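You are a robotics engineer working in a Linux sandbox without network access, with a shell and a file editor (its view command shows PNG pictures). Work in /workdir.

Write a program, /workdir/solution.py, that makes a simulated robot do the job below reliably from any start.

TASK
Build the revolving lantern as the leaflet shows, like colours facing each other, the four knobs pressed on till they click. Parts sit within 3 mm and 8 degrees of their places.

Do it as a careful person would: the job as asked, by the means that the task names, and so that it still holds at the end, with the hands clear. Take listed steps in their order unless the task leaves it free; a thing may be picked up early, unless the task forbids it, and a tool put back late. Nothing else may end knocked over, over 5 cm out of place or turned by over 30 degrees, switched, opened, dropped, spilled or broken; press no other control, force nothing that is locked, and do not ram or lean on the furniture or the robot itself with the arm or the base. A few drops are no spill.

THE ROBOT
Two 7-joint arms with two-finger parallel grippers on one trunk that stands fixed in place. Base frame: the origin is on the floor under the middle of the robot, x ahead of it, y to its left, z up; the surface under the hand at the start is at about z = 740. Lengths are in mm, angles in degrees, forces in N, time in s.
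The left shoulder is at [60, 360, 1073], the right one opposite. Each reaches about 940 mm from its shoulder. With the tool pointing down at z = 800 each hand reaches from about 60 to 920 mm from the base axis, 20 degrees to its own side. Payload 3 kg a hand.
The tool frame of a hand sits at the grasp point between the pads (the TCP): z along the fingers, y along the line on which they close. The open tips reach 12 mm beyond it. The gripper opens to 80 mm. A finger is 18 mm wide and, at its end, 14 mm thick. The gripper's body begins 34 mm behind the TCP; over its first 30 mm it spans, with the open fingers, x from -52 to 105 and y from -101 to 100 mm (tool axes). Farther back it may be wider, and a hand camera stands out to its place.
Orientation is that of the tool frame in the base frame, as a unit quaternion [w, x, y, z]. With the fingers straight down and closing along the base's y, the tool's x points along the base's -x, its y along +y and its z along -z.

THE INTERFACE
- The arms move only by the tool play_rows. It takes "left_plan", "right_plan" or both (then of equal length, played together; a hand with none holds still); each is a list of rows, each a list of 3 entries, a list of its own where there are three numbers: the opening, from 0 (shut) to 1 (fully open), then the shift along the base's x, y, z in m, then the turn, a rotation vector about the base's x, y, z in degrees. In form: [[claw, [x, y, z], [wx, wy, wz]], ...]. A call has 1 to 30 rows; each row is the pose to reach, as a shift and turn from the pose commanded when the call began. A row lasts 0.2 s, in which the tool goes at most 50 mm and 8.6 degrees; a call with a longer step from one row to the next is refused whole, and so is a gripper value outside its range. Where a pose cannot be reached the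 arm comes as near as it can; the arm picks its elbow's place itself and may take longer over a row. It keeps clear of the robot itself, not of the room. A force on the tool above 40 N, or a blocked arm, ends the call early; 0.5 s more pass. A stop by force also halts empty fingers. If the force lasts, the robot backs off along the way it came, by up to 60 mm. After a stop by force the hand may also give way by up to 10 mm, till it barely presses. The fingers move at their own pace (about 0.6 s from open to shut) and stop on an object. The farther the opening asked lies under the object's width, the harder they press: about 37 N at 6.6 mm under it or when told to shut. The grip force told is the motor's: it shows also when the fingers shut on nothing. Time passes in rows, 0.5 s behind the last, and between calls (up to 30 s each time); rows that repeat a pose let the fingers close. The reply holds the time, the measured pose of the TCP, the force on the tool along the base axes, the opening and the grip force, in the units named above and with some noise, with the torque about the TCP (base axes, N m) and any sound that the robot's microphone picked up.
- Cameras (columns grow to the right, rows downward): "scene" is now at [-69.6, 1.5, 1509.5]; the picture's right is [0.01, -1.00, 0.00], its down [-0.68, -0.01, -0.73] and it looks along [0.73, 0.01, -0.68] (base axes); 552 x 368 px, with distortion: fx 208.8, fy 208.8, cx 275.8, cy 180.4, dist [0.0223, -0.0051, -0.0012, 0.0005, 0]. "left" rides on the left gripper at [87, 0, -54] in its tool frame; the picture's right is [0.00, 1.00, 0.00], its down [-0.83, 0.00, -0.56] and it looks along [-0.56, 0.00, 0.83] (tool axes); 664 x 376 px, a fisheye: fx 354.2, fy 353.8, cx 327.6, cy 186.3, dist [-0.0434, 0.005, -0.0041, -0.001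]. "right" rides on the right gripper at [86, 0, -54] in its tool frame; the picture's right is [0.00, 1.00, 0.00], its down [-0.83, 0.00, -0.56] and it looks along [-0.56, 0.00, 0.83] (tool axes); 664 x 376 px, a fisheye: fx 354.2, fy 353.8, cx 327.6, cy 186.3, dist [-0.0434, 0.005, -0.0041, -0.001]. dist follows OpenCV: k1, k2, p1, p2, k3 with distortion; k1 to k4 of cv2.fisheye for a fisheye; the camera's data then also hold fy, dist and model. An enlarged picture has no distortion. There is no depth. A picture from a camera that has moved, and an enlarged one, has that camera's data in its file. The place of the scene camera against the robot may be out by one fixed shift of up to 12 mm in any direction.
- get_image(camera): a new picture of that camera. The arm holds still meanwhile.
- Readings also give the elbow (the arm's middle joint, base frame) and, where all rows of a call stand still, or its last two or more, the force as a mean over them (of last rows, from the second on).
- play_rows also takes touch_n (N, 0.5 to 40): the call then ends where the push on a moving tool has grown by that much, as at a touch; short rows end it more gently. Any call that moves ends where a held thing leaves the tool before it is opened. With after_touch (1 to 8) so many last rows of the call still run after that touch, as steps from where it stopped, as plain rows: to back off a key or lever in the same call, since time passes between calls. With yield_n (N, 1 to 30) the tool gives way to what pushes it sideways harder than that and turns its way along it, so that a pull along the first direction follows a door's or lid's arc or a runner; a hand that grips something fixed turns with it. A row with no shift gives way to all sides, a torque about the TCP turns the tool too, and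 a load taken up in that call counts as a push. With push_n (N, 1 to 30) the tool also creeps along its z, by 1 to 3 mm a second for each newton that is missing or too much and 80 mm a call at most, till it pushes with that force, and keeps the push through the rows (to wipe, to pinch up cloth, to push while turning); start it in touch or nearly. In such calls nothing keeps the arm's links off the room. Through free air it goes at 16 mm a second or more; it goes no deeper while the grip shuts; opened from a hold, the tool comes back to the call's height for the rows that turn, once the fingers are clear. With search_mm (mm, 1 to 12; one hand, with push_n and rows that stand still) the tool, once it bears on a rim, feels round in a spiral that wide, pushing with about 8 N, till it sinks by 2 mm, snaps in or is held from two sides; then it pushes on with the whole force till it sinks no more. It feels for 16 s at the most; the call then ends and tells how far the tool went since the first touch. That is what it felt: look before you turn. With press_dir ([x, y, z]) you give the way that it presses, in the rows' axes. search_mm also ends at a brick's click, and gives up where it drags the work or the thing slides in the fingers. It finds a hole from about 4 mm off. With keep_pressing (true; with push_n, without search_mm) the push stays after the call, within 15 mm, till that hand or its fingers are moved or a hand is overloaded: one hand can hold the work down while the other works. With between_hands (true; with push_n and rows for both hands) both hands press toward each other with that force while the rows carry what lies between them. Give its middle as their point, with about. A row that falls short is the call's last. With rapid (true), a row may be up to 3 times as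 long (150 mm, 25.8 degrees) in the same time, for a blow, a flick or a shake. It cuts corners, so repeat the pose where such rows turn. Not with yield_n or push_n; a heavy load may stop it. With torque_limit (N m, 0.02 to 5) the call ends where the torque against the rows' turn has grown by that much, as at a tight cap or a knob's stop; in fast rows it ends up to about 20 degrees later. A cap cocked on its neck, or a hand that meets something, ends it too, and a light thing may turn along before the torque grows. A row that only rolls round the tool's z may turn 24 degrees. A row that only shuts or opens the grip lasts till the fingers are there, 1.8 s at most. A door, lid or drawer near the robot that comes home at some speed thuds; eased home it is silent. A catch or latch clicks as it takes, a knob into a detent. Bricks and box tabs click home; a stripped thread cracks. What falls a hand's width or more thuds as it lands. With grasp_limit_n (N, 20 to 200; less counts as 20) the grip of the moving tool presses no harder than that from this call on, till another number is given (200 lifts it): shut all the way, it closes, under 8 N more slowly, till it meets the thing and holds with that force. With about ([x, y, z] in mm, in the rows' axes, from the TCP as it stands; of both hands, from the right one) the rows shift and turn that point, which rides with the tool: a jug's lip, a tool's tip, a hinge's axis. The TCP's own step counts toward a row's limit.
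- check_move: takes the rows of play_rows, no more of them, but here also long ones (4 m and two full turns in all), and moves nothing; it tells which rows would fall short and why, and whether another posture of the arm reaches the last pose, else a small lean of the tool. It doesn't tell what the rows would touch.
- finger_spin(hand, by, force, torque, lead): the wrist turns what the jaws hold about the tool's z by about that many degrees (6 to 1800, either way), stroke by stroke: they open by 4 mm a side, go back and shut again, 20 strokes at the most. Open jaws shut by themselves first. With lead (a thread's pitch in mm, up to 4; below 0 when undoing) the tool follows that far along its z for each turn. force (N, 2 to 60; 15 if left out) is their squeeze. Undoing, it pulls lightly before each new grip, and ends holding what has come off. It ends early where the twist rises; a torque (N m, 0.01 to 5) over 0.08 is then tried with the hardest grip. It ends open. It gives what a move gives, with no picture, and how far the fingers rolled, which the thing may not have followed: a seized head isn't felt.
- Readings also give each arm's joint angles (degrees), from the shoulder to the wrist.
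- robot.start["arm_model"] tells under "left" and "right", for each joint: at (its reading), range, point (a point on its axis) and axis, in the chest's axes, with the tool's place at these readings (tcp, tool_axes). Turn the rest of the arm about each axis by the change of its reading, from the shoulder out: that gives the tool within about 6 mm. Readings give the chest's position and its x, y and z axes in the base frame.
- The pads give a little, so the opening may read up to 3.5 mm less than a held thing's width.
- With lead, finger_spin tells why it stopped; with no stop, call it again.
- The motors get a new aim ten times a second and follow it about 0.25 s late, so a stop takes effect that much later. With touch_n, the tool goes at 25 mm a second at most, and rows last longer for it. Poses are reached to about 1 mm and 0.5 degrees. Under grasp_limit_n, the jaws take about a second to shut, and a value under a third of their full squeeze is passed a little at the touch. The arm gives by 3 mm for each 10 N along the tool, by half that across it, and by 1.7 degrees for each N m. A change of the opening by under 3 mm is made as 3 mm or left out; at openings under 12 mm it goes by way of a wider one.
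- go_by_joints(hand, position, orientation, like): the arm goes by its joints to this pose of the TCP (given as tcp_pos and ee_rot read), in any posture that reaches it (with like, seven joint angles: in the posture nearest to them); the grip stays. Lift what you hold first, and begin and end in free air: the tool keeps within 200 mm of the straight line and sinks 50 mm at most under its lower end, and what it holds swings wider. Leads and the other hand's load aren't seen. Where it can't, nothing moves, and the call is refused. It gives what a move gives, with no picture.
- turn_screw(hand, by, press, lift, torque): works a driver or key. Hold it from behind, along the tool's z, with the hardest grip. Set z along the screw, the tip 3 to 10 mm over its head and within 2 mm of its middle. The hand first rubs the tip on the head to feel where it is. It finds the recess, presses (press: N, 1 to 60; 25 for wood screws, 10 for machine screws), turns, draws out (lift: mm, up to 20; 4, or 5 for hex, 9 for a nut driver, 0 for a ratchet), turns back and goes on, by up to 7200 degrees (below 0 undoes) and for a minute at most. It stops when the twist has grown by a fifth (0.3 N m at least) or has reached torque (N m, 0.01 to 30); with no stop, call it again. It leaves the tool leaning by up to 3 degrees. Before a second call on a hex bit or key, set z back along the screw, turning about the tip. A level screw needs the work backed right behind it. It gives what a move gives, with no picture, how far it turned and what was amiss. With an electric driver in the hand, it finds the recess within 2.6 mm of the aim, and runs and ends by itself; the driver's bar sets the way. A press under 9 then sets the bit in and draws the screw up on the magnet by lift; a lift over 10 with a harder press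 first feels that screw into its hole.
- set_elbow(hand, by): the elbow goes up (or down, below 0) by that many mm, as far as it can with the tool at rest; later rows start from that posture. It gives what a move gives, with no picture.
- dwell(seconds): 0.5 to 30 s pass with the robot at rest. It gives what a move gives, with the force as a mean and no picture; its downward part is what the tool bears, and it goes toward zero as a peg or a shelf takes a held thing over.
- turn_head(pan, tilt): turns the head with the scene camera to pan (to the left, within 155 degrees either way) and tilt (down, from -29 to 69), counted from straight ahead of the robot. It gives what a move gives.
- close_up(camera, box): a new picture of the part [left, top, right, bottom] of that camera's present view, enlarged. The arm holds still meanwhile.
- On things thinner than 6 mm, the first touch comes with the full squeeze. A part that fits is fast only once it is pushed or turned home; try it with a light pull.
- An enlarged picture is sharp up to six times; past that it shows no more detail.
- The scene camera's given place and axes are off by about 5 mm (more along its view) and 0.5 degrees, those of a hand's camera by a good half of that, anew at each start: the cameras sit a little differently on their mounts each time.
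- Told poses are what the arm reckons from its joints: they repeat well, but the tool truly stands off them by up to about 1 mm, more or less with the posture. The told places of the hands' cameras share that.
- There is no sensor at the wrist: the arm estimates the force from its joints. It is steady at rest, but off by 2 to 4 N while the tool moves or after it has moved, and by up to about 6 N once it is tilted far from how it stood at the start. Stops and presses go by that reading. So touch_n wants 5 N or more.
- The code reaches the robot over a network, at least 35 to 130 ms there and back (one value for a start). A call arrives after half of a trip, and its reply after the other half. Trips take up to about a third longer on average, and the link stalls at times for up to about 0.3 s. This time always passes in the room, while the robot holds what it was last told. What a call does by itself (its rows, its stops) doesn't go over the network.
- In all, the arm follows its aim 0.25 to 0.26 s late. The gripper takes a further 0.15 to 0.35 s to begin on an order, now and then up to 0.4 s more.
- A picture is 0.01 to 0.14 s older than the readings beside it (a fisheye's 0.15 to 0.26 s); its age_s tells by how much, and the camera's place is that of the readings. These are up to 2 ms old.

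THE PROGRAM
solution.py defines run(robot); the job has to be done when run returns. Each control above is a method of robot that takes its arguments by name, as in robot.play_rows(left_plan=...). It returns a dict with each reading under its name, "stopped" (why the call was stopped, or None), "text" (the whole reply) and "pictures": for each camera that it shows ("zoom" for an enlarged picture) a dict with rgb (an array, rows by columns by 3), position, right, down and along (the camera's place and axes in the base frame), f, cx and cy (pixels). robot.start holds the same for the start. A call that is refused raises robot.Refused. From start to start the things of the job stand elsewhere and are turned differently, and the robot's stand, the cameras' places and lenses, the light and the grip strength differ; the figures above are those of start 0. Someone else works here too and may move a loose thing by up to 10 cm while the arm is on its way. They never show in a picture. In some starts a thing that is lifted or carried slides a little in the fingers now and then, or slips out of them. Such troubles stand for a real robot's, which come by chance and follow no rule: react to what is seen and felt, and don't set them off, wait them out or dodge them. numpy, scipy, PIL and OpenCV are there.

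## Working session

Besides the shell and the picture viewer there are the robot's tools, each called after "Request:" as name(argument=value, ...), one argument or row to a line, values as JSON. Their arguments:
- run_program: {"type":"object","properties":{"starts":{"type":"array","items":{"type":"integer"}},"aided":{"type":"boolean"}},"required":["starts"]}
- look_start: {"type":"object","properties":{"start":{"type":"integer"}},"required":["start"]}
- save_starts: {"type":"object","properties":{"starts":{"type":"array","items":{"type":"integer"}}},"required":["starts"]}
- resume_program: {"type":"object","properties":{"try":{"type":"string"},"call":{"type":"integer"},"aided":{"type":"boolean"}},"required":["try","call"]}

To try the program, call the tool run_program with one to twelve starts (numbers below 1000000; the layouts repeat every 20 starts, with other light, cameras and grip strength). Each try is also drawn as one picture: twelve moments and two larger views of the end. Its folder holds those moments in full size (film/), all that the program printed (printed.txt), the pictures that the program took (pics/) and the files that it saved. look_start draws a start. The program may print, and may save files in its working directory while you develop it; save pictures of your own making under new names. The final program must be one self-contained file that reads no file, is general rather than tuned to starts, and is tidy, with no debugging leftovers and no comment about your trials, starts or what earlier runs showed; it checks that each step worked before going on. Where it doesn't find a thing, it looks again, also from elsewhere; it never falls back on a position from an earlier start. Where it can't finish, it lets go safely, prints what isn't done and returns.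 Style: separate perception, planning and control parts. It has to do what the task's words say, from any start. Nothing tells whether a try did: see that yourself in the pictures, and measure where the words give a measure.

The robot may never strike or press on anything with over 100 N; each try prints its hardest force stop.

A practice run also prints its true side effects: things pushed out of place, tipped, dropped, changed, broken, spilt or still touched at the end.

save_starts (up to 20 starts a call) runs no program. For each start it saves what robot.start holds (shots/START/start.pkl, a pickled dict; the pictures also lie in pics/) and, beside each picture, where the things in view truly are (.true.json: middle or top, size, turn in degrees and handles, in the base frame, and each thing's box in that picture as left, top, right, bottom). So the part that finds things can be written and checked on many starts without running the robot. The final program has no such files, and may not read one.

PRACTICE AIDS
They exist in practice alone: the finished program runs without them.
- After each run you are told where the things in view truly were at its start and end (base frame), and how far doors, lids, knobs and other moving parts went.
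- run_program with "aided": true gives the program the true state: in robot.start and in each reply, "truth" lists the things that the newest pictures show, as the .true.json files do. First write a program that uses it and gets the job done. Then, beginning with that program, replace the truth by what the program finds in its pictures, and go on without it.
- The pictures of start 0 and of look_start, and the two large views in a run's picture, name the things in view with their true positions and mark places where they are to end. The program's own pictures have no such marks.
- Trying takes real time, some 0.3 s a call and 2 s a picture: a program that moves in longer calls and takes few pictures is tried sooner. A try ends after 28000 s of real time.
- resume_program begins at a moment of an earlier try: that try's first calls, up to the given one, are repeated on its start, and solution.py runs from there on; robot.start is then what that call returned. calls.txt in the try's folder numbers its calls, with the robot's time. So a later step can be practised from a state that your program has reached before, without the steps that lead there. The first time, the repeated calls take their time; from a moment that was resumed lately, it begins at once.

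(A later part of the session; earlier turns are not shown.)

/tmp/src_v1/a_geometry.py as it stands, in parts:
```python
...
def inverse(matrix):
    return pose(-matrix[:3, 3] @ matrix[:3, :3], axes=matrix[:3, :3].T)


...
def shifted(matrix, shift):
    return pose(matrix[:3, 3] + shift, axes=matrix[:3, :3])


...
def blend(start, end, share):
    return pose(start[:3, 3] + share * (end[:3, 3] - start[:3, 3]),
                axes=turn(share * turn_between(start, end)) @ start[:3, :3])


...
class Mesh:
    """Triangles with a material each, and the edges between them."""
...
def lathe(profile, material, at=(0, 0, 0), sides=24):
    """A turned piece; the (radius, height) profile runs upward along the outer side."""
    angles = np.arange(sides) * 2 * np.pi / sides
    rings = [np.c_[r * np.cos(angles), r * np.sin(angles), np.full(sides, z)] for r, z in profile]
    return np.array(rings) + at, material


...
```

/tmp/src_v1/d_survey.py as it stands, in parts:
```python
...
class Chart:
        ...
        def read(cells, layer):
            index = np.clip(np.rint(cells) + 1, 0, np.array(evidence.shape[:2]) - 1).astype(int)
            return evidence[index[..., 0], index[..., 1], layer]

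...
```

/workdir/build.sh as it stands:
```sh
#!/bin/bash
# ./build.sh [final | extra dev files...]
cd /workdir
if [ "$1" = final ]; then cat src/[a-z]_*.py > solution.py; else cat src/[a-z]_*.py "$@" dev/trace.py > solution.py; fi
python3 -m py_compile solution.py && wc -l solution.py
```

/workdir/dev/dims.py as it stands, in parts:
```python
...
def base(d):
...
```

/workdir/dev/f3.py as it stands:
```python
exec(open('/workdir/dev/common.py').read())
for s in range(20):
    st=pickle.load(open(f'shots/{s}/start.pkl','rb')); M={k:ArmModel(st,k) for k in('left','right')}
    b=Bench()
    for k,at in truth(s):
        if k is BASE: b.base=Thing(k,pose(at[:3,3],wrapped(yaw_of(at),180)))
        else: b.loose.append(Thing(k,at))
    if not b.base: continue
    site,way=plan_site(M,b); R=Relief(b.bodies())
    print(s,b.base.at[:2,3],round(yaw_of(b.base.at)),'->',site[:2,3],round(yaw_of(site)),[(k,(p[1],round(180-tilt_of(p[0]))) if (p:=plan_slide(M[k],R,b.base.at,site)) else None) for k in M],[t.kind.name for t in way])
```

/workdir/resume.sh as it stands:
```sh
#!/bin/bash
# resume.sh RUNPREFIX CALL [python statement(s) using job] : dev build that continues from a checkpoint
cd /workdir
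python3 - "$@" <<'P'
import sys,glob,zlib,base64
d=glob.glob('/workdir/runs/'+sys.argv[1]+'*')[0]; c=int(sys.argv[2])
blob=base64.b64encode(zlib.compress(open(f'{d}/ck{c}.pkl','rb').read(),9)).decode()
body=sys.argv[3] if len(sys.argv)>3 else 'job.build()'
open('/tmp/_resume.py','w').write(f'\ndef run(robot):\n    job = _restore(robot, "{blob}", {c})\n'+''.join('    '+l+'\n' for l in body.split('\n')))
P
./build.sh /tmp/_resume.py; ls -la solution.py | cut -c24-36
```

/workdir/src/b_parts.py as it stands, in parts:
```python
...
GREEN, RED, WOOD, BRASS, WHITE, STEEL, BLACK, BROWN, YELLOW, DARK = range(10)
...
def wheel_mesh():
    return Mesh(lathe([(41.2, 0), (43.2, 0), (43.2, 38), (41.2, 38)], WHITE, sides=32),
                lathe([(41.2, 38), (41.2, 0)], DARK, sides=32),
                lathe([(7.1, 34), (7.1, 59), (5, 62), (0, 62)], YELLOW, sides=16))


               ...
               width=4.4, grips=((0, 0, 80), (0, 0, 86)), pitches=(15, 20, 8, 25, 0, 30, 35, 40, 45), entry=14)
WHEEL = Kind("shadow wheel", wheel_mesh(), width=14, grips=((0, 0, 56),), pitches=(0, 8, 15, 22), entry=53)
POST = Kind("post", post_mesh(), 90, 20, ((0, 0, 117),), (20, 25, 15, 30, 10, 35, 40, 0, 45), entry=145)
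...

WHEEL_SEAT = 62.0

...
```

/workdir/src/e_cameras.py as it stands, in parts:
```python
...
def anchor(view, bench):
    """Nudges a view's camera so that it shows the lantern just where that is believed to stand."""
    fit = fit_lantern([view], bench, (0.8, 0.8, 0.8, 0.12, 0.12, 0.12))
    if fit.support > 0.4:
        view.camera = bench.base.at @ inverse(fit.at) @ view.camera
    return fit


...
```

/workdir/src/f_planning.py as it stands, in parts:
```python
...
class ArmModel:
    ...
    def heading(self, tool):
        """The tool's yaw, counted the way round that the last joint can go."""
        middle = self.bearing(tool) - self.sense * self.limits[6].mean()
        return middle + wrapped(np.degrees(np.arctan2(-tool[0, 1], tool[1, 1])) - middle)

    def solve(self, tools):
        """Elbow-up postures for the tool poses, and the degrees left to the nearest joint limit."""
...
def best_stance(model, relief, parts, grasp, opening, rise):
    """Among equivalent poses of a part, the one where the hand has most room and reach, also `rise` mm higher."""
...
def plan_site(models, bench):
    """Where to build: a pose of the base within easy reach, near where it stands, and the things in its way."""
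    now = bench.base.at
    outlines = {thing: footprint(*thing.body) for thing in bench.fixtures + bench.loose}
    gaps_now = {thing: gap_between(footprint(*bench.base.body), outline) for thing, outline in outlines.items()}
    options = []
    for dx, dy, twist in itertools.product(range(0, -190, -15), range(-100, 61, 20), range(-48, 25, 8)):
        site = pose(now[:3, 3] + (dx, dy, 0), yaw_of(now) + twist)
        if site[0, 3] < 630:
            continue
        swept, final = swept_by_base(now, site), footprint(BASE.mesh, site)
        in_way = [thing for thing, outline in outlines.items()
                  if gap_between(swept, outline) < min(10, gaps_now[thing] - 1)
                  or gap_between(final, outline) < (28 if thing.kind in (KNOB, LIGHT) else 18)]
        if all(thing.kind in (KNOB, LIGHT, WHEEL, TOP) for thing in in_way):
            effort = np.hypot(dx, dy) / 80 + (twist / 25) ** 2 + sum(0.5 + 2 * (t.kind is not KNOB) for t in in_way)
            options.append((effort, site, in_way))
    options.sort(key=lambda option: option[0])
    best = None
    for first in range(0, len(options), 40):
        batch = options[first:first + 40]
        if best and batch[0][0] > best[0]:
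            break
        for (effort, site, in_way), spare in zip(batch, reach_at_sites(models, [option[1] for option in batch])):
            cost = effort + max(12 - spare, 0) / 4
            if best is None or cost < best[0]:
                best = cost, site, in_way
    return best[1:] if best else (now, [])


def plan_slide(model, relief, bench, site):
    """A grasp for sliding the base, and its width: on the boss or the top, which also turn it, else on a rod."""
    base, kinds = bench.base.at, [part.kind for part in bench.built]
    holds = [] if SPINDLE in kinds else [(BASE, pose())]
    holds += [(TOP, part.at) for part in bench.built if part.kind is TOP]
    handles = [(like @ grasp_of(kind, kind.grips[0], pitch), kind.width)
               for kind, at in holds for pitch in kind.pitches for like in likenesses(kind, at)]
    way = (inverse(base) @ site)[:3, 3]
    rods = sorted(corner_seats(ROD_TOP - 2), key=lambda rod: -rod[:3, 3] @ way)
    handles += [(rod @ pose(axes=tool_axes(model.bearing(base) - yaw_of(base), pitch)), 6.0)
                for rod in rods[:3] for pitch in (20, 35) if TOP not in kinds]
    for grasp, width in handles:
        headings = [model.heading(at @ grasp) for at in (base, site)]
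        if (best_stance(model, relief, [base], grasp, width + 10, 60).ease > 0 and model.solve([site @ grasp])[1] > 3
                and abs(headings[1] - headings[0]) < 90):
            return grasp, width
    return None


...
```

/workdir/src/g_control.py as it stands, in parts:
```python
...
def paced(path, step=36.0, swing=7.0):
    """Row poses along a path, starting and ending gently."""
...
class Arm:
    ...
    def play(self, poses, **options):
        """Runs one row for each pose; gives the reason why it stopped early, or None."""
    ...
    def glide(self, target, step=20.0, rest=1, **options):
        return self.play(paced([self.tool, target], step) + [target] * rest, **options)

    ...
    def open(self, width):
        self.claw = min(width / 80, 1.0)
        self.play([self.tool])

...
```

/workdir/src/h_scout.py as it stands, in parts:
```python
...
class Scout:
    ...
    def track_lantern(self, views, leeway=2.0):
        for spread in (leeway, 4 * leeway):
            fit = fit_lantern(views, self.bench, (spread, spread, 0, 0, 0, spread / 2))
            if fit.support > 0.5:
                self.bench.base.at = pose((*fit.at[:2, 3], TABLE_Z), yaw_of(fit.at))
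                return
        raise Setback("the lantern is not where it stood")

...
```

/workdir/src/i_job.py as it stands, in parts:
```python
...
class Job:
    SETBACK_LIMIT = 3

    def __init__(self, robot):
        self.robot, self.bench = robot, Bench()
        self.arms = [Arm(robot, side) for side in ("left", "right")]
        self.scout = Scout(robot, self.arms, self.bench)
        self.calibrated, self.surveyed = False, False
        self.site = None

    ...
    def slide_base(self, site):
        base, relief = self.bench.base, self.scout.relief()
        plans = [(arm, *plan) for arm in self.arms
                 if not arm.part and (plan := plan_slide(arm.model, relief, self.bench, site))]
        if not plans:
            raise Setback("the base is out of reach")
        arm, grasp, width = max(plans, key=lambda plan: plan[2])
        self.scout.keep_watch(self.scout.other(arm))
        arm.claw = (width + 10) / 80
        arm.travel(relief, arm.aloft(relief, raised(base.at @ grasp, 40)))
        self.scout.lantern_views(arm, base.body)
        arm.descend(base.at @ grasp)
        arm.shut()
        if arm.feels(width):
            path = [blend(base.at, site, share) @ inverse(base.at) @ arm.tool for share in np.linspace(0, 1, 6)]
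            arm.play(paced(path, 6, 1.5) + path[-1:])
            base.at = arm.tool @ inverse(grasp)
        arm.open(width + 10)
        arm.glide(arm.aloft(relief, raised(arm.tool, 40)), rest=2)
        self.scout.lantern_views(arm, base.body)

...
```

```bash
cd /workdir; ./lg 013 "slide_base" 130 | cut -c1-150
```

```text
 slide_base [743.1 8.2 740.0|-16.1 t0.0]
  #53 R n14 c1.00 (19.9 -201.3 293.6) > (600.2 -221.0 1082.5) w79.6 F(2 2 -2)
  #54 L n15 c0.40 (101.4 -145.4 -102.2) > (690.6 83.7 980.9) w32.4 F(-1 -2 2)
  #55 L n10 c0.40 (52.4 -75.2 -52.8) > (743.1 8.2 927.6) w32.4 F(1 -1 0)
  F39 lantern [56, 57] sup 0.86 d (-0.4 -0.2 0.0 0.0 0 0.1) [742.8 8.0 740.0|0.0 t0.0]
  F40 lantern [56] sup 0.76 d (0.1 0.1 0.0 0.0 0.0 0) [742.9 8.0 740.0|-0.0 t0.0]
  F41 lantern [57] sup 0.97 d (-0.2 -0.1 0.3 -0.1 0 0.1) [742.6 7.8 740.3|0.1 t0.1]
  #58 L n3 c0.40 (-0.3 -0.2 0.0) > (743.4 7.9 927.6) w32.4 F(1 -1 0)
  #59 L n8 c0.40 (0.0 0.0 -150.6) touch=7.0 > (742.5 8.2 777.7) w32.4 F(-1 -3 0)
  #60 L n2 c0.00 (0.0 0.0 0.0) grasp=200.0 > (742.5 8.4 777.8) w22.0 F(-1 -2 -0)
  #61 L n13 c0.00 (0.5 0.3 0.0) > (742.2 8.1 777.9) w20.9 F(-3 -4 2)
  #62 L n1 c0.40 (0.0 0.0 0.0) > (742.5 8.5 777.9) w32.0 F(0 -3 2)
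  #63 L n11 c0.40 (0.0 0.0 150.2) > (743.1 8.7 927.9) w32.0 F(-1 -2 -0)
  F42 lantern [64, 65] sup 0.15 d (-1.0 -0.9 0.0 0 0.0 0.6) [741.3 7.2 740.9|-15.8 t0.1]
  F43 lantern [64, 65] sup 0.87 d (-0.9 -0.2 0 0 0.0 16.5) [741.4 7.9 740.9|0.0 t0.1]
  F44 lantern [64] sup 0.75 d (0.2 0.3 0.1 0.0 0.0 -0.1) [741.6 8.2 740.1|-0.0 t0.0]
  F45 lantern [65] sup 0.97 d (-0.1 0.4 0 0 0 0.0) [741.3 8.2 740.0|0.1 t0.0]
 slide_base [741.4 7.9 740.0|-16.0 t0.0]
  #66 L n6 c0.40 (-1.7 -0.8 0.1) > (741.9 7.5 928.4) w32.0 F(-0 -3 0)
  F46 lantern [67, 68] sup 0.87 d (0.2 0.5 0.0 0.0 0 0) [741.5 8.4 740.0|0.0 t0.0]
  F47 lantern [67] sup 0.76 d (0.0 0 0.3 0.0 0 -0.1) [741.6 8.3 740.3|-0.0 t0.0]
  F48 lantern [68] sup 0.96 d (-0.2 -0.2 0.2 -0.1 0 0.0) [741.3 8.2 740.2|0.1 t0.1]
  #69 L n3 c0.40 (-0.4 0.9 0.0) > (741.6 9.0 928.1) w32.0 F(0 -3 2)
  #70 L n8 c0.40 (0.0 0.0 -151.4) touch=7.0 > (740.9 8.8 776.3) w32.0 F(0 -2 2)
  #71 L n2 c0.00 (0.0 0.0 0.0) grasp=200.0 > (741.0 9.2 776.5) w22.0 F(-3 1 5)
  #72 L n13 c0.00 (0.1 -0.4 0.0) > (740.5 7.6 776.7) w20.9 F(-5 -0 3)
  #73 L n1 c0.40 (0.0 0.0 0.0) > (740.6 7.6 776.8) w32.0 F(-1 -1 1)
  #74 L n11 c0.40 (0.0 0.0 151.3) > (740.9 8.9 927.5) w32.0 F(0 0 -0)
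  F49 lantern [75, 76] sup 0.14 d (-0.5 1.2 0.0 0 0 0.5) [740.0 8.8 739.7|-15.7 t0.1]
  F50 lantern [75, 76] sup 0.86 d (-0.7 1.0 0.0 0 0 16.0) [739.9 8.7 739.7|-0.3 t0.1]
  F51 lantern [75] sup 0.75 d (-0.1 -0.2 0.2 0.0 0.0 -0.1) [739.8 8.5 740.2|-0.3 t0.0]
  F52 lantern [76] sup 0.98 d (-0.6 -0.3 0.1 0 0 0.1) [739.3 8.4 740.1|-0.2 t0.0]
 slide_base [739.9 8.7 740.0|-16.3 t0.0]
  #77 L n6 c0.40 (-1.0 -0.2 0.5) > (740.3 8.5 928.1) w32.0 F(-0 -2 2)
  F53 lantern [78, 79] sup 0.86 d (-0.1 -0.3 0.0 0.0 0 0) [739.8 8.4 740.0|-0.3 t0.0]
  F54 lantern [78] sup 0.75 d (0 0 0.3 0.0 0.0 0) [739.8 8.4 740.3|-0.3 t0.0]
  F55 lantern [79] sup 0.96 d (-0.2 -0.2 0.0 0 0 0.1) [739.6 8.2 740.0|-0.2 t0.1]
  #80 L n3 c0.40 (-0.5 -0.1 0.0) > (739.1 8.1 928.1) w32.0 F(-0 -2 1)
  #81 L n8 c0.40 (0.0 0.0 -151.1) touch=7.0 > (739.4 8.2 777.6) w32.0 F(-0 -2 2)
  #82 L n2 c0.00 (0.0 0.0 0.0) grasp=200.0 > (739.6 8.3 777.3) w22.0 F(0 -1 2)
  #83 L n13 c0.00 (0.1 0.4 0.0) > (739.1 8.3 777.5) w20.9 F(-4 -4 1)
  #84 L n1 c0.40 (0.0 0.0 0.0) > (739.7 8.8 777.7) w32.0 F(-0 -4 1)
  #85 L n11 c0.40 (0.0 0.0 150.4) > (739.6 8.6 927.6) w32.0 F(-1 -3 0)
  F56 lantern [86, 87] sup 0.14 d (-0.7 0.1 0 0 0.0 0.3) [738.4 8.4 740.5|-16.1 t0.1]
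  F57 lantern [86, 87] sup 0.86 d (-0.7 0.3 0 0 0.0 16.1) [738.4 8.5 740.5|-0.4 t0.1]
  F58 lantern [86] sup 0.75 d (0.2 0.1 0.3 0.0 0.0 -0.1) [738.6 8.6 740.3|-0.4 t0.0]
  F59 lantern [87] sup 0.97 d (-0.3 0.2 0.0 0 0 0.0) [738.2 8.7 740.0|-0.3 t0.1]
 slide_base [738.4 8.5 740.0|-16.4 t0.0]
  #88 L n6 c0.40 (-1.2 -0.1 0.4) > (738.7 8.5 927.8) w32.0 F(0 -0 1)
  F60 lantern [89, 90] sup 0.86 d (0 0.1 0.0 0.0 0 0.0) [738.4 8.6 740.0|-0.3 t0.0]
  F61 lantern [89] sup 0.73 d (0.1 0.0 0.4 0.0 0.0 -0.1) [738.5 8.6 740.4|-0.4 t0.0]
  F62 lantern [90] sup 0.95 d (-0.3 -0.2 0.1 -0.1 0 0.0) [738.1 8.4 740.1|-0.3 t0.1]
  #91 L n3 c0.40 (-0.3 0.1 0.0) > (738.5 8.0 927.6) w32.0 F(-1 -0 1)
  #92 L n8 c0.40 (0.0 0.0 -150.8) touch=7.0 > (737.9 8.1 777.1) w32.0 F(-1 -1 3)
  #93 L n2 c0.00 (0.0 0.0 0.0) grasp=200.0 > (738.2 8.2 777.2) w22.0 F(-0 -1 2)
  #94 L n13 c0.00 (-0.1 0 0.0) > (737.4 7.7 777.4) w20.9 F(-4 -2 1)
  #95 L n1 c0.40 (0.0 0.0 0.0) > (737.7 7.9 777.6) w32.0 F(-0 -2 1)
  #96 L n11 c0.40 (0.0 0.0 150.5) > (738.0 8.7 927.2) w32.0 F(-2 -2 0)
  F63 lantern [97, 98] sup 0.13 d (-0.6 1.1 0.0 0 0 0.3) [736.8 8.8 740.4|-16.2 t0.1]
  F64 lantern [97, 98] sup 0.86 d (-0.6 1.1 0.0 0 0 16.1) [736.9 8.9 740.4|-0.5 t0.1]
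  F65 lantern [97] sup 0.74 d (0.1 0.0 0.3 0.0 0.0 -0.1) [737.0 8.9 740.3|-0.5 t0.0]
  F66 lantern [98] sup 0.97 d (-0.3 0.1 0.1 0 0 0.1) [736.5 8.9 740.1|-0.4 t0.0]
== CK 98 built 0 t0
add tea light [0.0 -36.0 22.0|0.0 t0.0]
 pick left tea light[636.0 272.6 740.0|0.0 t0.0] T(pitch 8 g[ 0.  0. 22.] ease 1.00/0.11)
  #99 L n16 c0.57 (-107.3 265.3 2.0) > (631.3 273.6 929.2) w46.1 F(-1 -3 1)
  F67 tea light [100] sup 0.96 d (0.0 -1.2 0.1 0 0 0) [636.1 271.4 740.1|-15.0 t0.0]
  #101 L n3 c0.57 (4.8 -2.2 0.0) > (635.4 271.2 929.9) w46.1 F(-0 -2 2)
  #102 L n6 c0.57 (0.0 0.0 -115.2) touch=7.0 > (635.5 272.1 814.5) w46.1 F(0 -2 2)
  F68 tea light [103] sup 0.98 d (0.3 0 0.1 0 0 0) [636.3 271.4 740.2|-15.0 t0.0]
  #104 L n3 c0.57 (0.8 -0.7 0.0) > (636.7 270.7 814.6) w46.1 F(-1 -2 1)
  #105 L n3 c0.57 (0.0 0.0 -52.3) touch=7.0 > (636.5 270.6 762.0) w46.1 F(-0 -4 1)
  #106 L n2 c0.00 (0.0 0.0 0.0) grasp=25 > (636.5 270.6 762.1) w34.2 F(-0 -4 1)
  #107 L n5 c0.00 (0 0.0 30.0) > (636.8 271.4 792.0) w34.2 F(-1 -3 0)
 insert left [0.0 -36.0 22.0|-90.0 t0.0]
  #108 L n18 c0.00 (99.8 -298.5 146.0) > (736.4 -27.5 937.7) w34.2 F(0 -2 1)
  F69 lantern [109, 110] sup 0.85 d (0.2 0.3 0.0 0.0 0 0.0) [737.0 9.1 740.0|-0.4 t0.0]
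  F70 lantern [109] sup 0.74 d (-0.1 -0.2 0.2 0.0 0.0 -0.1) [736.9 8.9 740.2|-0.5 t0.0]
  F71 lantern [110] sup 0.96 d (0.1 0 0.0 0 0 0.0) [737.1 9.1 740.0|-0.4 t0.0]
  F72 tea light [109, 110] sup 0.77 d (-0.5 0.7 1.1 0.2 -0.4 0.0) [735.8 -26.9 916.8|-90.5 t0.3]
  #111 L n3 c0.00 (1.0 0.0 0.0) > (737.2 -27.6 938.1) w34.2 F(-1 -2 0)
  #112 L n7 c0.00 (0.0 0.0 -138.8) touch=7.0 > (737.3 -28.3 799.4) w34.2 F(-1 -3 2)
  F73 lantern [113, 114] sup 0.81 d (0 -0.1 0.0 0.0 0.0 0.0) [737.0 9.0 740.0|-0.4 t0.0]
  F74 lantern [113] sup 0.94 d (0.2 0.6 -0.1 0.0 0 -0.1) [737.2 9.6 739.9|-0.5 t0.0]
  F75 lantern [114] sup 0.96 d (0 0.0 -0.1 0.1 0 0.0) [737.0 9.0 739.9|-0.4 t0.1]
  F76 tea light [113, 114] sup 0.75 d (-0.3 -0.1 -0.2 -0.4 0.2 0) [736.4 -27.8 778.3|-90.5 t0.4]
  #115 L n3 c0.00 (0.4 0.7 -5.3) > (737.7 -27.0 794.0) w34.2 F(0 -2 0)
  #116 L n2 c0.00 (0 -0.6 0.0) > (737.8 -27.0 794.2) w34.2 F(0 -2 0)
  #117 L n2 c0.00 (-0.1 -0.6 0.0) > (737.8 -28.0 794.1) w34.2 F(-0 -2 1)
  #118 L n2 c0.00 (-0.1 0.4 0.0) > (737.9 -28.0 794.3) w34.2 F(0 -2 1)
  #119 L n12 c0.00 (0.0 0.0 -17.2) touch=7.0 > (738.1 -28.2 784.2) w34.2 F(-0 -2 0) STOP 11
 #120 L n1 c0.57 (0.0 0.0 0.0) > (737.3 -27.5 784.1) w46.4 F(-0 -2 0)
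 #121 L n5 c0.57 (0.0 0.0 38.4) > (737.6 -27.7 822.5) w46.4 F(0 -3 -0)
 F77 lantern [122, 123] sup 0.82 d (0 -0.3 0 0 0.0 0) [737.0 8.7 740.0|-0.4 t0.0]
 F78 lantern [122] sup 0.63 d (0.1 0.3 0.1 0.0 0.0 -0.1) [737.1 9.0 740.1|-0.5 t0.0]
 F79 lantern [123] sup 0.92 d (0 0.1 -0.5 0.0 0.0 0.0) [737.0 8.8 739.5|-0.4 t0.0]
 F80 tea light [122, 123] sup 0.72 d (-0.5 -0.6 1.4 0.1 -0.1 0.0) [736.2 -27.9 763.4|-90.4 t0.2]
== CK 123 built 1 t0
add tea light [0.0 36.0 22.0|0.0 t0.0]
 pick left tea light[686.7 370.8 740.0|-0.0 t0.0] T(pitch 8 g[ 0.  0. 22.] ease 1.00/0.09)
  #124 L n19 c0.57 (-56.3 398.5 106.7) > (681.1 370.8 929.3) w46.4 F(-0 -2 1)
  F81 tea light [125] sup 0.97 d (-0.4 -1.8 0.1 0 0 0) [686.4 369.0 740.1|-0.0 t0.0]
  #126 L n3 c0.57 (5.3 -1.8 0.0) > (686.1 368.6 928.8) w46.4 F(-1 -1 1)
  #127 L n6 c0.57 (0.0 0.0 -115.3) touch=7.0 > (686.5 368.5 814.3) w46.4 F(-0 -3 2)
  F82 tea light [128] sup 1.00 d (-0.1 0.3 0.1 0 0 0.0) [686.3 369.2 740.1|-0.0 t0.0]
  #129 L n3 c0.57 (-0.2 0.7 0.0) > (686.4 369.5 814.2) w46.4 F(-1 -3 2)
  #130 L n3 c0.57 (0.0 0.0 -52.2) touch=7.0 > (686.5 369.8 761.7) w46.4 F(-1 -2 3)
  #131 L n2 c0.00 (0.0 0.0 0.0) grasp=25 > (686.5 369.8 761.8) w34.6 F(-1 -2 3)
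  #132 L n5 c0.00 (0 0.0 30.0) > (686.0 369.9 791.9) w34.6 F(-0 -1 1)
 insert left [-0.0 36.0 22.0|90.0 t0.0]
  #133 L n20 c0.00 (51.3 -325.2 146.1) > (737.0 44.0 938.0) w34.6 F(-1 -2 1)
  F83 lantern [134, 135] sup 0.77 d (0.1 0.3 0.0 0.0 0.0 -0.1) [737.1 9.0 740.0|-0.5 t0.0]
  F84 lantern [134] sup 0.70 d (0.0 -0.1 0.1 0.0 0.0 0) [737.1 9.0 740.1|-0.6 t0.0]
  F85 lantern [135] sup 0.82 d (-0.3 0 0.2 0 0 0.0) [736.8 9.0 740.2|-0.5 t0.0]
  F86 tea light [134, 135] sup 0.75 d (-0.9 -0.2 1.6 0.7 -0.1 0) [736.1 43.7 917.6|89.3 t0.6]
  #136 L n3 c0.00 (1.4 1.5 0.0) > (739.1 45.5 937.9) w34.6 F(-1 -2 0)
  #137 L n7 c0.00 (0.0 0.0 -139.6) touch=7.0 > (739.4 45.4 798.1) w34.6 F(-1 -2 3)
  F87 lantern [138, 139] sup 0.62 d (0.1 0.2 0 0.0 0.0 0) [737.2 9.2 740.0|-0.5 t0.0]
  F88 lantern [138] sup 0.67 d (0.0 -0.1 0 0.0 0.0 0) [737.2 9.1 740.0|-0.6 t0.0]
  F89 lantern [139] sup 0.80 d (-0.8 -0.2 -0.7 0 0 0.0) [736.4 9.0 739.3|-0.5 t0.0]
  F90 tea light [138, 139] sup 0.80 d (0.4 0.8 0.3 0 -0.3 0.0) [738.8 45.7 778.0|89.7 t0.3]
  #140 L n3 c0.00 (-1.2 -0.5 -5.0) > (738.0 45.8 792.5) w34.6 F(-0 -1 1)
  #141 L n2 c0.00 (0.2 -0.9 0.0) > (738.3 44.8 792.8) w34.6 F(-1 -1 0)
  #142 L n12 c0.00 (0.0 0.0 -16.7) touch=7.0 > (738.1 44.5 783.8) w34.6 F(0 -1 2) STOP 10
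 #143 L n1 c0.57 (0.0 0.0 0.0) > (738.1 44.5 783.7) w46.4 F(0 -0 2)
 #144 L n5 c0.57 (0.0 0.0 39.4) > (737.9 44.4 822.7) w46.4 F(1 -3 -0)
 F91 lantern [145, 146] sup 0.66 d (-0.1 -0.2 0 0.0 0.0 0.0) [737.1 9.0 740.0|-0.5 t0.0]
 F92 lantern [145] sup 0.66 d (0.1 -0.1 0 0.0 0.0 0) [737.2 9.0 740.0|-0.6 t0.0]
 F93 lantern [146] sup 0.74 d (-0.5 -0.1 -0.3 -0.1 0.0 0.0) [736.5 9.0 739.7|-0.5 t0.1]
 F94 tea light [145, 146] sup 0.74 d (0.3 -0.6 1.4 0.3 0.1 0.0) [737.7 44.4 763.4|89.5 t0.3]
```

```bash
cd /workdir; ./lg 013 "add spindle" 200 | grep -v "lantern \[" | cut -c1-140 | head -42; ./lg 013 | grep "wheel \[" | tail -6
```

```text
add spindle [0.0 0.0 22.0|0.0 t0.0]
 pick left spindle[837.7 228.1 752.0|-21.6 t0.0] T(pitch 15 g[ 0.  0. 80.] ease 0.98/0.99)
  #147 L n16 c0.20 (92.5 180.5 107.3) > (830.7 225.0 930.5) w16.6 F(-0 -2 2)
  F95 spindle [148] sup 0.66 d (-0.8 -0.8 0.0 0.1 -0.4 0.0) [836.9 227.2 752.0|23.4 t0.4]
  #149 L n3 c0.20 (5.6 2.2 0.0) > (835.8 227.4 930.4) w16.6 F(0 -2 2)
  #150 L n5 c0.20 (0.0 0.0 -98.5) touch=7.0 > (836.1 227.4 831.5) w16.6 F(-1 -4 1)
  #151 L n2 c0.00 (0.0 0.0 0.0) grasp=200.0 > (836.1 227.4 831.3) w4.3 F(-1 -4 1)
  #152 L n4 c0.00 (-0.2 0 25.0) > (835.7 226.7 857.2) w4.3 F(0 -2 -0)
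 insert left [0.0 0.0 22.0|0.0 t0.0]
  #153 L n14 c0.00 (-98.6 -217.7 138.8) > (736.9 9.6 995.1) w4.3 F(-1 -1 -0)
  F99 spindle [154, 155] sup 0.90 d (-0.8 0.2 1.5 0 0.1 0) [736.2 9.7 916.6|-0.5 t0.1]
  #156 L n3 c0.00 (0.7 -1.0 0.0) > (738.1 8.7 995.4) w4.3 F(-2 -2 1)
  #157 L n7 c0.00 (0.0 0.0 -131.6) touch=7.0 > (737.8 8.6 864.3) w4.3 F(-1 -2 1)
  F103 spindle [158, 159] sup 0.66 d (-0.1 0.1 0.3 0.0 -0.5 0.0) [737.0 8.8 786.1|-0.5 t0.4]
  #160 L n3 c0.00 (0.5 0.3 -6.1) > (738.2 8.6 858.4) w4.3 F(-1 -2 2)
  #161 L n2 c0.00 (0.1 0.3 0.0) > (738.3 8.6 858.5) w4.3 F(-1 -2 2)
  #162 L n2 c0.00 (0.0 0.3 0.0) > (738.2 9.7 858.2) w4.3 F(-1 -2 2)
  #163 L n2 c0.00 (0.1 -0.8 0.0) > (738.3 8.6 858.1) w4.3 F(-1 -2 2)
  #164 L n16 c0.00 (0.0 0.0 -23.9) touch=7.0 > (739.3 8.9 841.5) w4.3 F(-2 -2 1) STOP 16
 #165 L n1 c0.20 (0.0 0.0 0.0) > (739.3 8.9 841.5) w16.6 F(-2 -2 0)
 #166 L n6 c0.20 (0.0 0.0 40.8) > (738.6 8.6 882.2) w16.6 F(0 -2 -1)
 F107 spindle [167, 168] sup 0.71 d (0.3 0.2 1.2 0.3 -0.3 0.0) [737.4 9.1 763.2|-0.6 t0.4]
== CK 168 built 3 t0
add shadow wheel [0.0 0.0 62.0|0.0 t0.0]
 pick left shadow wheel[721.1 255.1 740.0|0.0 t0.0] T(pitch 0 g[ 0.  0. 56.] ease 1.00/0.96)
  #169 L n12 c0.30 (-17.5 246.5 45.8) > (720.9 255.6 927.4) w24.5 F(0 -4 0)
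  F108 shadow wheel [170] sup 0.42 d (-0.9 -0.8 0.0 0 0.0 0.0) [720.2 254.3 740.0|-15.0 t0.0]
  F109 shadow wheel [170] sup 0.44 d (-0.9 -0.7 0.1 0 0.0 0.0) [720.2 254.4 740.1|-15.0 t0.0]
  SETBACK the shadow wheel is not where it stood
== CK 170 built 3 t0
look_round
 #171 L n14 c0.30 (-290.9 284.4 152.6) > (430.0 539.5 1080.1) w24.5 F(-1 -2 0)
 #172 R n11 c1.00 (-170.2 -299.0 -2.5) > (429.8 -519.7 1079.9) w79.6 F(0 2 1)
 F112 top [173, 174] sup 0.85 d (-0.3 -0.1 0.0 0 0 -0.1) [648.9 -247.1 740.0|-16.6 t0.0]
 F114 shadow wheel [173, 174] sup 0.72 d (-0.1 -0.2 0 0 0.0 0) [721.0 254.9 740.0|-15.0 t0.0]
 F115 knob [173, 174] sup 0.89 d (-0.1 0 0 0 0 0) [581.1 38.2 740.0|-0.0 t0.0]
 F116 knob [173, 174] sup 0.90 d (-0.1 -0.1 0 0.0 0 0.0) [553.2 84.4 740.0|0.0 t0.0]
 F117 knob [173, 174] sup 0.77 d (-0.3 -0.1 0 0.0 0 0) [606.2 -88.5 740.0|0.0 t0.0]
 F118 knob [173, 174] sup 1.00 d (-1.0 0.2 0 0.0 0 0) [579.3 -19.9 740.0|30.0 t0.0]
== CK 174 built 3 t0
add shadow wheel [0.0 0.0 62.0|0.0 t0.0]
 pick left shadow wheel[721.0 254.9 740.0|-15.0 t0.0] T(pitch 0 g[ 0.  0. 56.] ease 1.00/0.97)
  F119 shadow wheel [177] sup 0.45 d (-0.7 -0.3 0.0 0 0.0 0.0) [720.3 254.6 740.0|-15.0 t0.0]
  F120 shadow wheel [177] sup 0.47 d (-0.7 -0.3 0.1 0.0 0.0 0) [720.3 254.6 740.1|-15.0 t0.0]
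 F125 shadow wheel [180, 181] sup 0.73 d (-0.2 0.3 0 0 0.0 0.0) [720.8 255.1 740.0|-15.0 t0.0]
add shadow wheel [0.0 0.0 62.0|0.0 t0.0]
  F130 shadow wheel [184] sup 0.42 d (-0.5 -0.6 0.0 0.0 0.0 0.0) [720.3 254.5 740.0|-15.0 t0.0]
  F131 shadow wheel [184] sup 0.44 d (-0.5 -0.6 0.1 0.0 0.0 0) [720.3 254.6 740.1|-15.0 t0.0]
```

```bash
cd /workdir; sed -i 's/for dx, dy, twist in itertools.product(range(0, -190, -15), range(-100, 61, 20), range(-48, 25, 8)):/for dx, dy in itertools.product(range(0, -250, -10), range(-140, 141, 10)):/; s/site = pose(now\[:3, 3\] + (dx, dy, 0), yaw_of(now) + twist)/site = shifted(now, (dx, dy, 0))/; s/ + (twist \/ 25) \*\* 2//' src/f_planning.py; sed -i 's/plan_slide(M\[k\],R,b.base.at,site)/plan_slide(M[k],R,b,site)/; s/b=Bench()/b=Bench(); b.loose=[]; b.fixtures=[]/; s/,\[t.kind.name for t in way\])/,[t.kind.name for t in way],reach_at_sites(M,[site]))/' dev/f3.py; python3 dev/f3.py
```

```text
0 [743.   8.] 0 -> [723.  -2.] 0 [('left', (22, 0)), ('right', (22, 0))] ['knob'] [12.44]
1 [721.  43.] 5 -> [711.   3.] 5 [('left', (22, 0)), ('right', (22, 0))] [] [12.74]
2 [741.  18.] -22 -> [741.  18.] -22 [('left', (22, 0)), ('right', (22, 0))] [] [21.86]
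3 [765.  55.] 9 -> [705.  -5.] 9 [('left', (22, 0)), ('right', (6.0, 20))] [] [13.57]
4 [787.  81.] -3 -> [707.  51.] -3 [('left', (22, 0)), ('right', (6.0, 20))] ['knob', 'knob'] [12.6]
5 [793.  68.] 14 -> [683.  28.] 14 [('left', (22, 0)), ('right', (6.0, 20))] [] [12.84]
6 [721.  20.] -9 -> [721.  20.] -9 [('left', (22, 0)), ('right', (22, 0))] [] [18.62]
7 [741.  77.] 9 -> [691.  17.] 9 [('left', (22, 0)), ('right', (6.0, 20))] [] [16.5]
8 [754.  81.] 6 -> [694.  41.] 6 [('left', (22, 0)), ('right', (6.0, 20))] ['knob'] [12.46]
9 [781.  27.] 18 -> [691. -13.] 18 [('left', (22, 0)), ('right', (6.0, 20))] ['knob'] [13.85]
10 [745.  20.] -6 -> [725.  20.] -6 [('left', (22, 0)), ('right', (22, 0))] ['knob'] [13.46]
11 [740.  22.] -36 -> [740.  22.] -36 [('left', (22, 0)), ('right', (22, 0))] [] [22.95]
12 [795.  65.] -13 -> [725.  55.] -13 [('left', (22, 0)), ('right', (6.0, 20))] ['knob', 'knob'] [12.98]
13 [795.  65.] -16 -> [745.  25.] -16 [('left', (22, 0)), ('right', (6.0, 35))] ['knob'] [12.16]
14 [767.  14.] 15 -> [697.  -6.] 15 [('left', (22, 0)), ('right', (22, 8))] [] [12.03]
15 [715.  47.] 3 -> [715.   7.] 3 [('left', (22, 0)), ('right', (22, 0))] [] [11.78]
16 [798.  51.] -27 -> [758.  41.] -27 [('left', (6.0, 20)), ('right', (6.0, 20))] [] [13.52]
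17 [753.  12.] -6 -> [733.   2.] -6 [('left', (22, 0)), ('right', (22, 0))] ['knob'] [12.66]
18 [789.  60.] 19 -> [679.  20.] 19 [('left', (22, 0)), ('right', (6.0, 20))] ['knob'] [11.87]
19 [751.  20.] 32 -> [641.  10.] 32 [('left', (22, 0)), ('right', (22, 0))] [] [21.7]
```

```bash
cd /workdir; python3 dev/vf.py 013 108 107 103 -s400 -c
```

```text
(no output)
```

View /tmp/m.png

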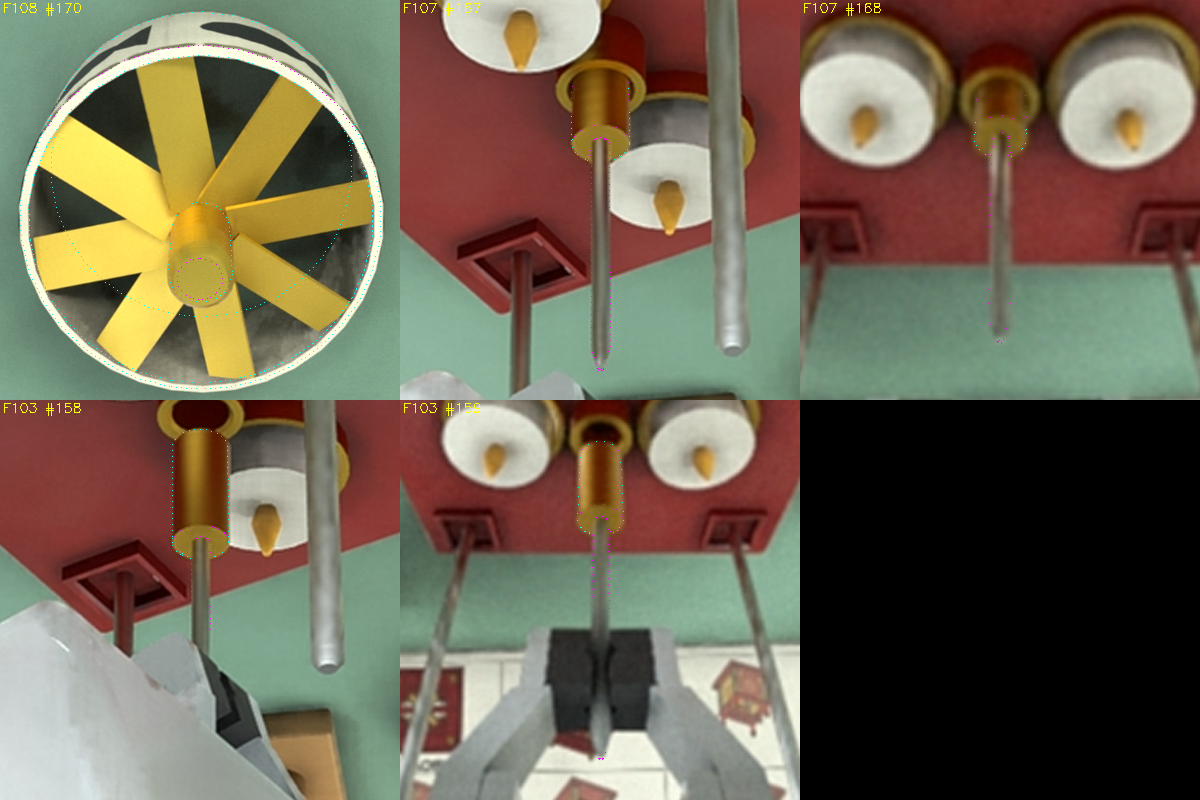

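```bash
cd /workdir; python3 - <<'E'
p='src/b_parts.py'; s=open(p).read()
s=s.replace('''    return Mesh(lathe([(41.2, 0), (43.2, 0), (43.2, 38), (41.2, 38)], WHITE, sides=32),
                lathe([(41.2, 38), (41.2, 0)], DARK, sides=32),
                lathe([(7.1, 34), (7.1, 59), (5, 62), (0, 62)], YELLOW, sides=16))''','''    """The drum, its vanes as a disc of no sure colour, and the hub."""
    return Mesh(lathe([(0, 0), (43.2, 0), (43.2, 38), (41.2, 38)], WHITE, sides=32),
                lathe([(41.2, 38), (41.2, 37), (0, 37)], STEEL, sides=32),
                lathe([(7.1, 37), (7.1, 59), (5, 62), (0, 62)], YELLOW, sides=16))''')
open(p,'w').write(s)
p='src/i_job.py'; s=open(p).read()
s=s.replace('''            path = [blend(base.at, site, share) @ inverse(base.at) @ arm.tool for share in np.linspace(0, 1, 6)]
            arm.play(paced(path, 6, 1.5) + path[-1:])
''','''            arm.glide(shifted(arm.tool, (site - base.at)[:3, 3]), step=6)
''')
s=s.replace("SETBACK_LIMIT = 3","SETBACK_LIMIT = 1")
open(p,'w').write(s)
p='src/f_planning.py'; s=open(p).read()
s=s.replace('''        headings = [model.heading(at @ grasp) for at in (base, site)]
        if (best_stance(model, relief, [base], grasp, width + 10, 60).ease > 0 and model.solve([site @ grasp])[1] > 3
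                and abs(headings[1] - headings[0]) < 90):''','''        if best_stance(model, relief, [base], grasp, width + 10, 60).ease > 0 and model.solve([site @ grasp])[1] > 3:''')
s=s.replace("on the boss or the top, which also turn it, else on a rod","on the boss or the top's handle, else on a rod")
open(p,'w').write(s)
E
sed -i "s/'job.build()'/'job.carry_out()'/" resume.sh; ./resume.sh 013 168
```

```text
1857 solution.py
t 1819740 Dec
```

Request:
resume_program(
  try="013_start0",
  call=168,
)

```text
start 0: the program ran to its end; ended at 387 s after 49 calls; force stops 0; side effects: moon wheel is still touched; picture: runs/014_start0/film.png
truly, at the start (base frame, mm): lantern base middle [743.0, 8.0, 824.0], turned -90.0 degrees; lantern post middle [916.0, 427.0, 814.0], turned -112.0 degrees; lantern panel middle [869.0, -161.0, 808.0], turned -20.0 degrees; lantern post middle [896.0, 377.0, 814.0], turned -112.0 degrees; lantern panel middle [852.0, -209.0, 808.0], turned -20.0 degrees; lantern post middle [876.0, 327.0, 814.0], turned -112.0 degrees; lantern panel middle [837.0, -251.0, 808.0], turned -20.0 degrees; lantern post middle [856.0, 277.0, 814.0], turned -112.0 degrees; lantern panel middle [819.0, -300.0, 808.0], turned -20.0 degrees; tea light middle [636.0, 271.0, 757.0], turned -93.0 degrees; tea light middle [686.0, 369.0, 757.0], turned -106.0 degrees; lantern spindle middle [836.0, 227.0, 798.0], turned -112.0 degrees; shadow wheel middle [721.0, 254.0, 771.0], turned -94.0 degrees; lantern top middle [649.0, -246.0, 762.0], turned -106.0 degrees; lantern knob middle [554.0, 84.0, 751.0], turned -127.0 degrees; lantern knob middle [624.0, 14.0, 751.0], turned -101.0 degrees
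truly, at the end (base frame, mm): lantern base middle [738.0, 9.0, 824.0], turned -90.0 degrees; lantern post middle [917.0, 428.0, 814.0], turned -112.0 degrees; lantern panel middle [869.0, -161.0, 808.0], turned -20.0 degrees; lantern post middle [896.0, 377.0, 814.0], turned -112.0 degrees; lantern panel middle [852.0, -209.0, 808.0], turned -20.0 degrees; lantern post middle [876.0, 327.0, 814.0], turned -112.0 degrees; lantern panel middle [837.0, -251.0, 808.0], turned -20.0 degrees; lantern post middle [856.0, 277.0, 814.0], turned -112.0 degrees; lantern panel middle [819.0, -300.0, 808.0], turned -20.0 degrees; tea light middle [737.0, -27.0, 779.0], turned -168.0 degrees; tea light middle [738.0, 44.0, 779.0], turned -16.0 degrees; lantern spindle middle [738.0, 9.0, 808.0], turned -135.0 degrees; shadow wheel middle [431.0, 540.0, 1054.0], turned -78.0 degrees; lantern top middle [649.0, -246.0, 762.0], turned -106.0 degrees; lantern knob middle [554.0, 84.0, 751.0], turned -127.0 degrees; lantern knob middle [580.0, -20.0, 751.0], turned -71.0 degrees
Setback: the shadow wheel would not go in
calls 49 cpu 5 wall 99
```

```bash
cd /workdir; ./lg 014 | grep -v "lantern \[" | cut -c1-140 | head -34; python3 dev/vf.py 014 10 -s500
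```

```text
== CK 168 built 3 t0
add shadow wheel [0.0 0.0 62.0|0.0 t0.0]
 pick left shadow wheel[721.1 255.1 740.0|0.0 t0.0] T(pitch 0 g[ 0.  0. 56.] ease 1.00/0.96)
  #169 L n12 c0.30 (-17.5 246.5 45.8) > (720.9 255.7 927.4) w24.5 F(0 -2 0)
  F1 shadow wheel [2] sup 0.52 d (-0.7 -0.4 0.0 0.0 0.0 0.0) [720.3 254.7 740.0|-15.0 t0.0]
  #171 L n3 c0.30 (-0.6 -1.0 0.0) > (721.1 254.6 927.5) w24.5 F(-0 -3 -0)
  #172 L n4 c0.30 (0.0 0.0 -64.8) touch=7.0 > (720.7 254.2 862.5) w24.5 F(-1 -2 2)
  F2 shadow wheel [5] sup 0.58 d (-0.2 0 0.0 0.0 0.0 0) [720.2 254.7 740.0|-15.0 t0.0]
  #174 L n3 c0.30 (-0.5 0.5 0.0) > (720.3 254.6 863.5) w24.5 F(-1 -2 1)
  #175 L n4 c0.30 (0.0 0.0 -66.5) touch=7.0 > (720.3 254.7 797.1) w24.5 F(0 -2 0)
  #176 L n2 c0.00 (0.0 0.0 0.0) grasp=200.0 > (720.2 254.7 796.7) w14.0 F(0 -2 0)
  #177 L n4 c0.00 (0.0 0 30.0) > (720.1 255.0 826.5) w14.0 F(2 -2 -0)
 insert left [0.0 0.0 62.0|-105.0 t0.0]
  #178 L n20 c0.00 (17.0 -246.1 145.5) > (737.0 8.6 972.0) w14.0 F(0 -2 -0)
  F6 shadow wheel [11, 12] sup 0.75 d (-0.9 -0.9 -0.1 -0.2 0.1 0.0) [735.7 7.8 915.9|-105.5 t0.5]
  #181 L n3 c0.00 (1.3 0.8 0.0) > (738.1 9.8 971.8) w14.0 F(-1 -2 1)
  #182 L n3 c0.00 (0.0 0.0 -51.9) touch=7.0 > (738.2 9.4 920.3) w14.0 F(0 -1 1)
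  F10 shadow wheel [15, 16] sup 0.62 d (0.1 0.4 -0.4 0.2 -0.2 0.0) [737.7 9.0 863.7|-105.5 t0.4]
  #185 L n3 c0.00 (0.1 0.1 -4.7) > (738.6 9.1 915.1) w14.0 F(0 -2 1)
  #186 L n2 c0.00 (-0.3 0.4 0.0) > (738.4 10.0 915.1) w14.0 F(0 -2 1)
  #187 L n2 c0.00 (-0.1 -0.5 0.0) > (738.5 9.0 915.0) w14.0 F(1 -1 0)
  #188 L n2 c0.00 (-0.2 0.5 0.0) > (738.4 10.2 915.0) w14.0 F(0 -3 1)
  #189 L n18 c0.00 (0.0 0.0 -62.4) touch=7.0 > (738.4 9.2 863.9) w14.0 F(-1 -2 2) STOP 15
  #190 L n9 c0.00 (0.0 0.0 56.7) > (737.6 9.7 920.3) w14.0 F(-1 -2 -0)
  F14 shadow wheel [23, 24] sup 0.71 d (-0.1 0.1 0.5 0.1 0.1 0) [736.6 9.1 864.2|-105.2 t0.1]
  #193 L n3 c0.00 (0.5 -0.2 -5.2) > (738.7 9.7 914.9) w14.0 F(1 -2 0)
  #194 L n2 c0.00 (-0.6 -0.2 0.0) > (737.7 9.8 915.0) w14.0 F(-0 -2 1)
  #195 L n2 c0.00 (0.4 -0.3 0.0) > (737.7 9.7 914.8) w14.0 F(-0 -2 1)
  #196 L n2 c0.00 (0.4 -0.2 0.0) > (738.6 8.8 914.5) w14.0 F(-1 -2 0)
  #197 L n18 c0.00 (0.0 0.0 -62.4) touch=7.0 > (739.6 8.7 863.8) w14.0 F(0 -2 1) STOP 14
  #198 L n9 c0.00 (0.0 0.0 56.3) > (738.3 8.3 920.0) w14.0 F(0 -1 -0)
  F18 shadow wheel [31, 32] sup 0.73 d (0.0 0.1 -0.1 0 0.0 0) [737.3 7.8 863.8|-105.2 t0.1]
  #201 L n3 c0.00 (-0.2 1.0 -4.8) > (738.1 9.9 914.9) w14.0 F(1 -2 1)
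  #202 L n2 c0.00 (0 -0.6 0.0) > (738.2 9.9 915.1) w14.0 F(1 -2 1)
```

```bash
cd /workdir; sed -i 's/^WHEEL_SEAT = 62.0/WHEEL_SEAT = 68.0/; s/pitches=(0, 8, 15, 22), entry=53)/pitches=(0, 8, 15, 22), entry=15)/' src/b_parts.py; sed -i 's/            if fit.support > 0.5:\n                part.at/XX/' src/h_scout.py; python3 - <<'E'
p='/workdir/src/h_scout.py'; s=open(p).read()
s=s.replace("            if fit.support > 0.5:\n                part.at","            if fit.support > 0.4:\n                part.at")
open(p,'w').write(s)
E
sed -i 's/^\.\/build.sh \/tmp\/_resume.py.*/.\/build.sh \/tmp\/_resume.py/' resume.sh; ./resume.sh 013 168
```

```text
1857 solution.py
```

Request:
resume_program(
  try="013_start0",
  call=168,
)

```text
start 0: the program ran to its end; ended at 366 s after 34 calls; force stops 0; side effects: none; picture: runs/015_start0/film.png
truly, at the start (base frame, mm): lantern base middle [743.0, 8.0, 824.0], turned -90.0 degrees; lantern post middle [916.0, 427.0, 814.0], turned -112.0 degrees; lantern panel middle [869.0, -161.0, 808.0], turned -20.0 degrees; lantern post middle [896.0, 377.0, 814.0], turned -112.0 degrees; lantern panel middle [852.0, -209.0, 808.0], turned -20.0 degrees; lantern post middle [876.0, 327.0, 814.0], turned -112.0 degrees; lantern panel middle [837.0, -251.0, 808.0], turned -20.0 degrees; lantern post middle [856.0, 277.0, 814.0], turned -112.0 degrees; lantern panel middle [819.0, -300.0, 808.0], turned -20.0 degrees; tea light middle [636.0, 271.0, 757.0], turned -93.0 degrees; tea light middle [686.0, 369.0, 757.0], turned -106.0 degrees; lantern spindle middle [836.0, 227.0, 798.0], turned -112.0 degrees; shadow wheel middle [721.0, 254.0, 771.0], turned -94.0 degrees; lantern top middle [649.0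, -246.0, 762.0], turned -106.0 degrees; lantern knob middle [554.0, 84.0, 751.0], turned -127.0 degrees; lantern knob middle [624.0, 14.0, 751.0], turned -101.0 degrees
truly, at the end (base frame, mm): lantern base middle [738.0, 9.0, 824.0], turned -90.0 degrees; lantern post middle [916.0, 428.0, 814.0], turned -112.0 degrees; lantern panel middle [869.0, -161.0, 808.0], turned -20.0 degrees; lantern post middle [896.0, 378.0, 814.0], turned -112.0 degrees; lantern panel middle [852.0, -209.0, 808.0], turned -20.0 degrees; lantern post middle [876.0, 327.0, 814.0], turned -112.0 degrees; lantern panel middle [837.0, -251.0, 808.0], turned -20.0 degrees; lantern post middle [855.0, 277.0, 814.0], turned -111.0 degrees; lantern panel middle [819.0, -300.0, 808.0], turned -20.0 degrees; tea light middle [737.0, -27.0, 779.0], turned -168.0 degrees; tea light middle [738.0, 44.0, 779.0], turned -16.0 degrees; lantern spindle middle [738.0, 9.0, 808.0], turned -136.0 degrees; shadow wheel middle [738.0, 9.0, 838.0], turned 176.0 degrees; lantern top middle [649.0, -246.0, 762.0], turned -106.0 degrees; lantern knob middle [554.0, 84.0, 751.0], turned -127.0 degrees; lantern knob middle [580.0, -20.0, 751.0], turned -71.0 degrees
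Setback: the post slipped out of the left hand
calls 34 cpu 3 wall 66
```

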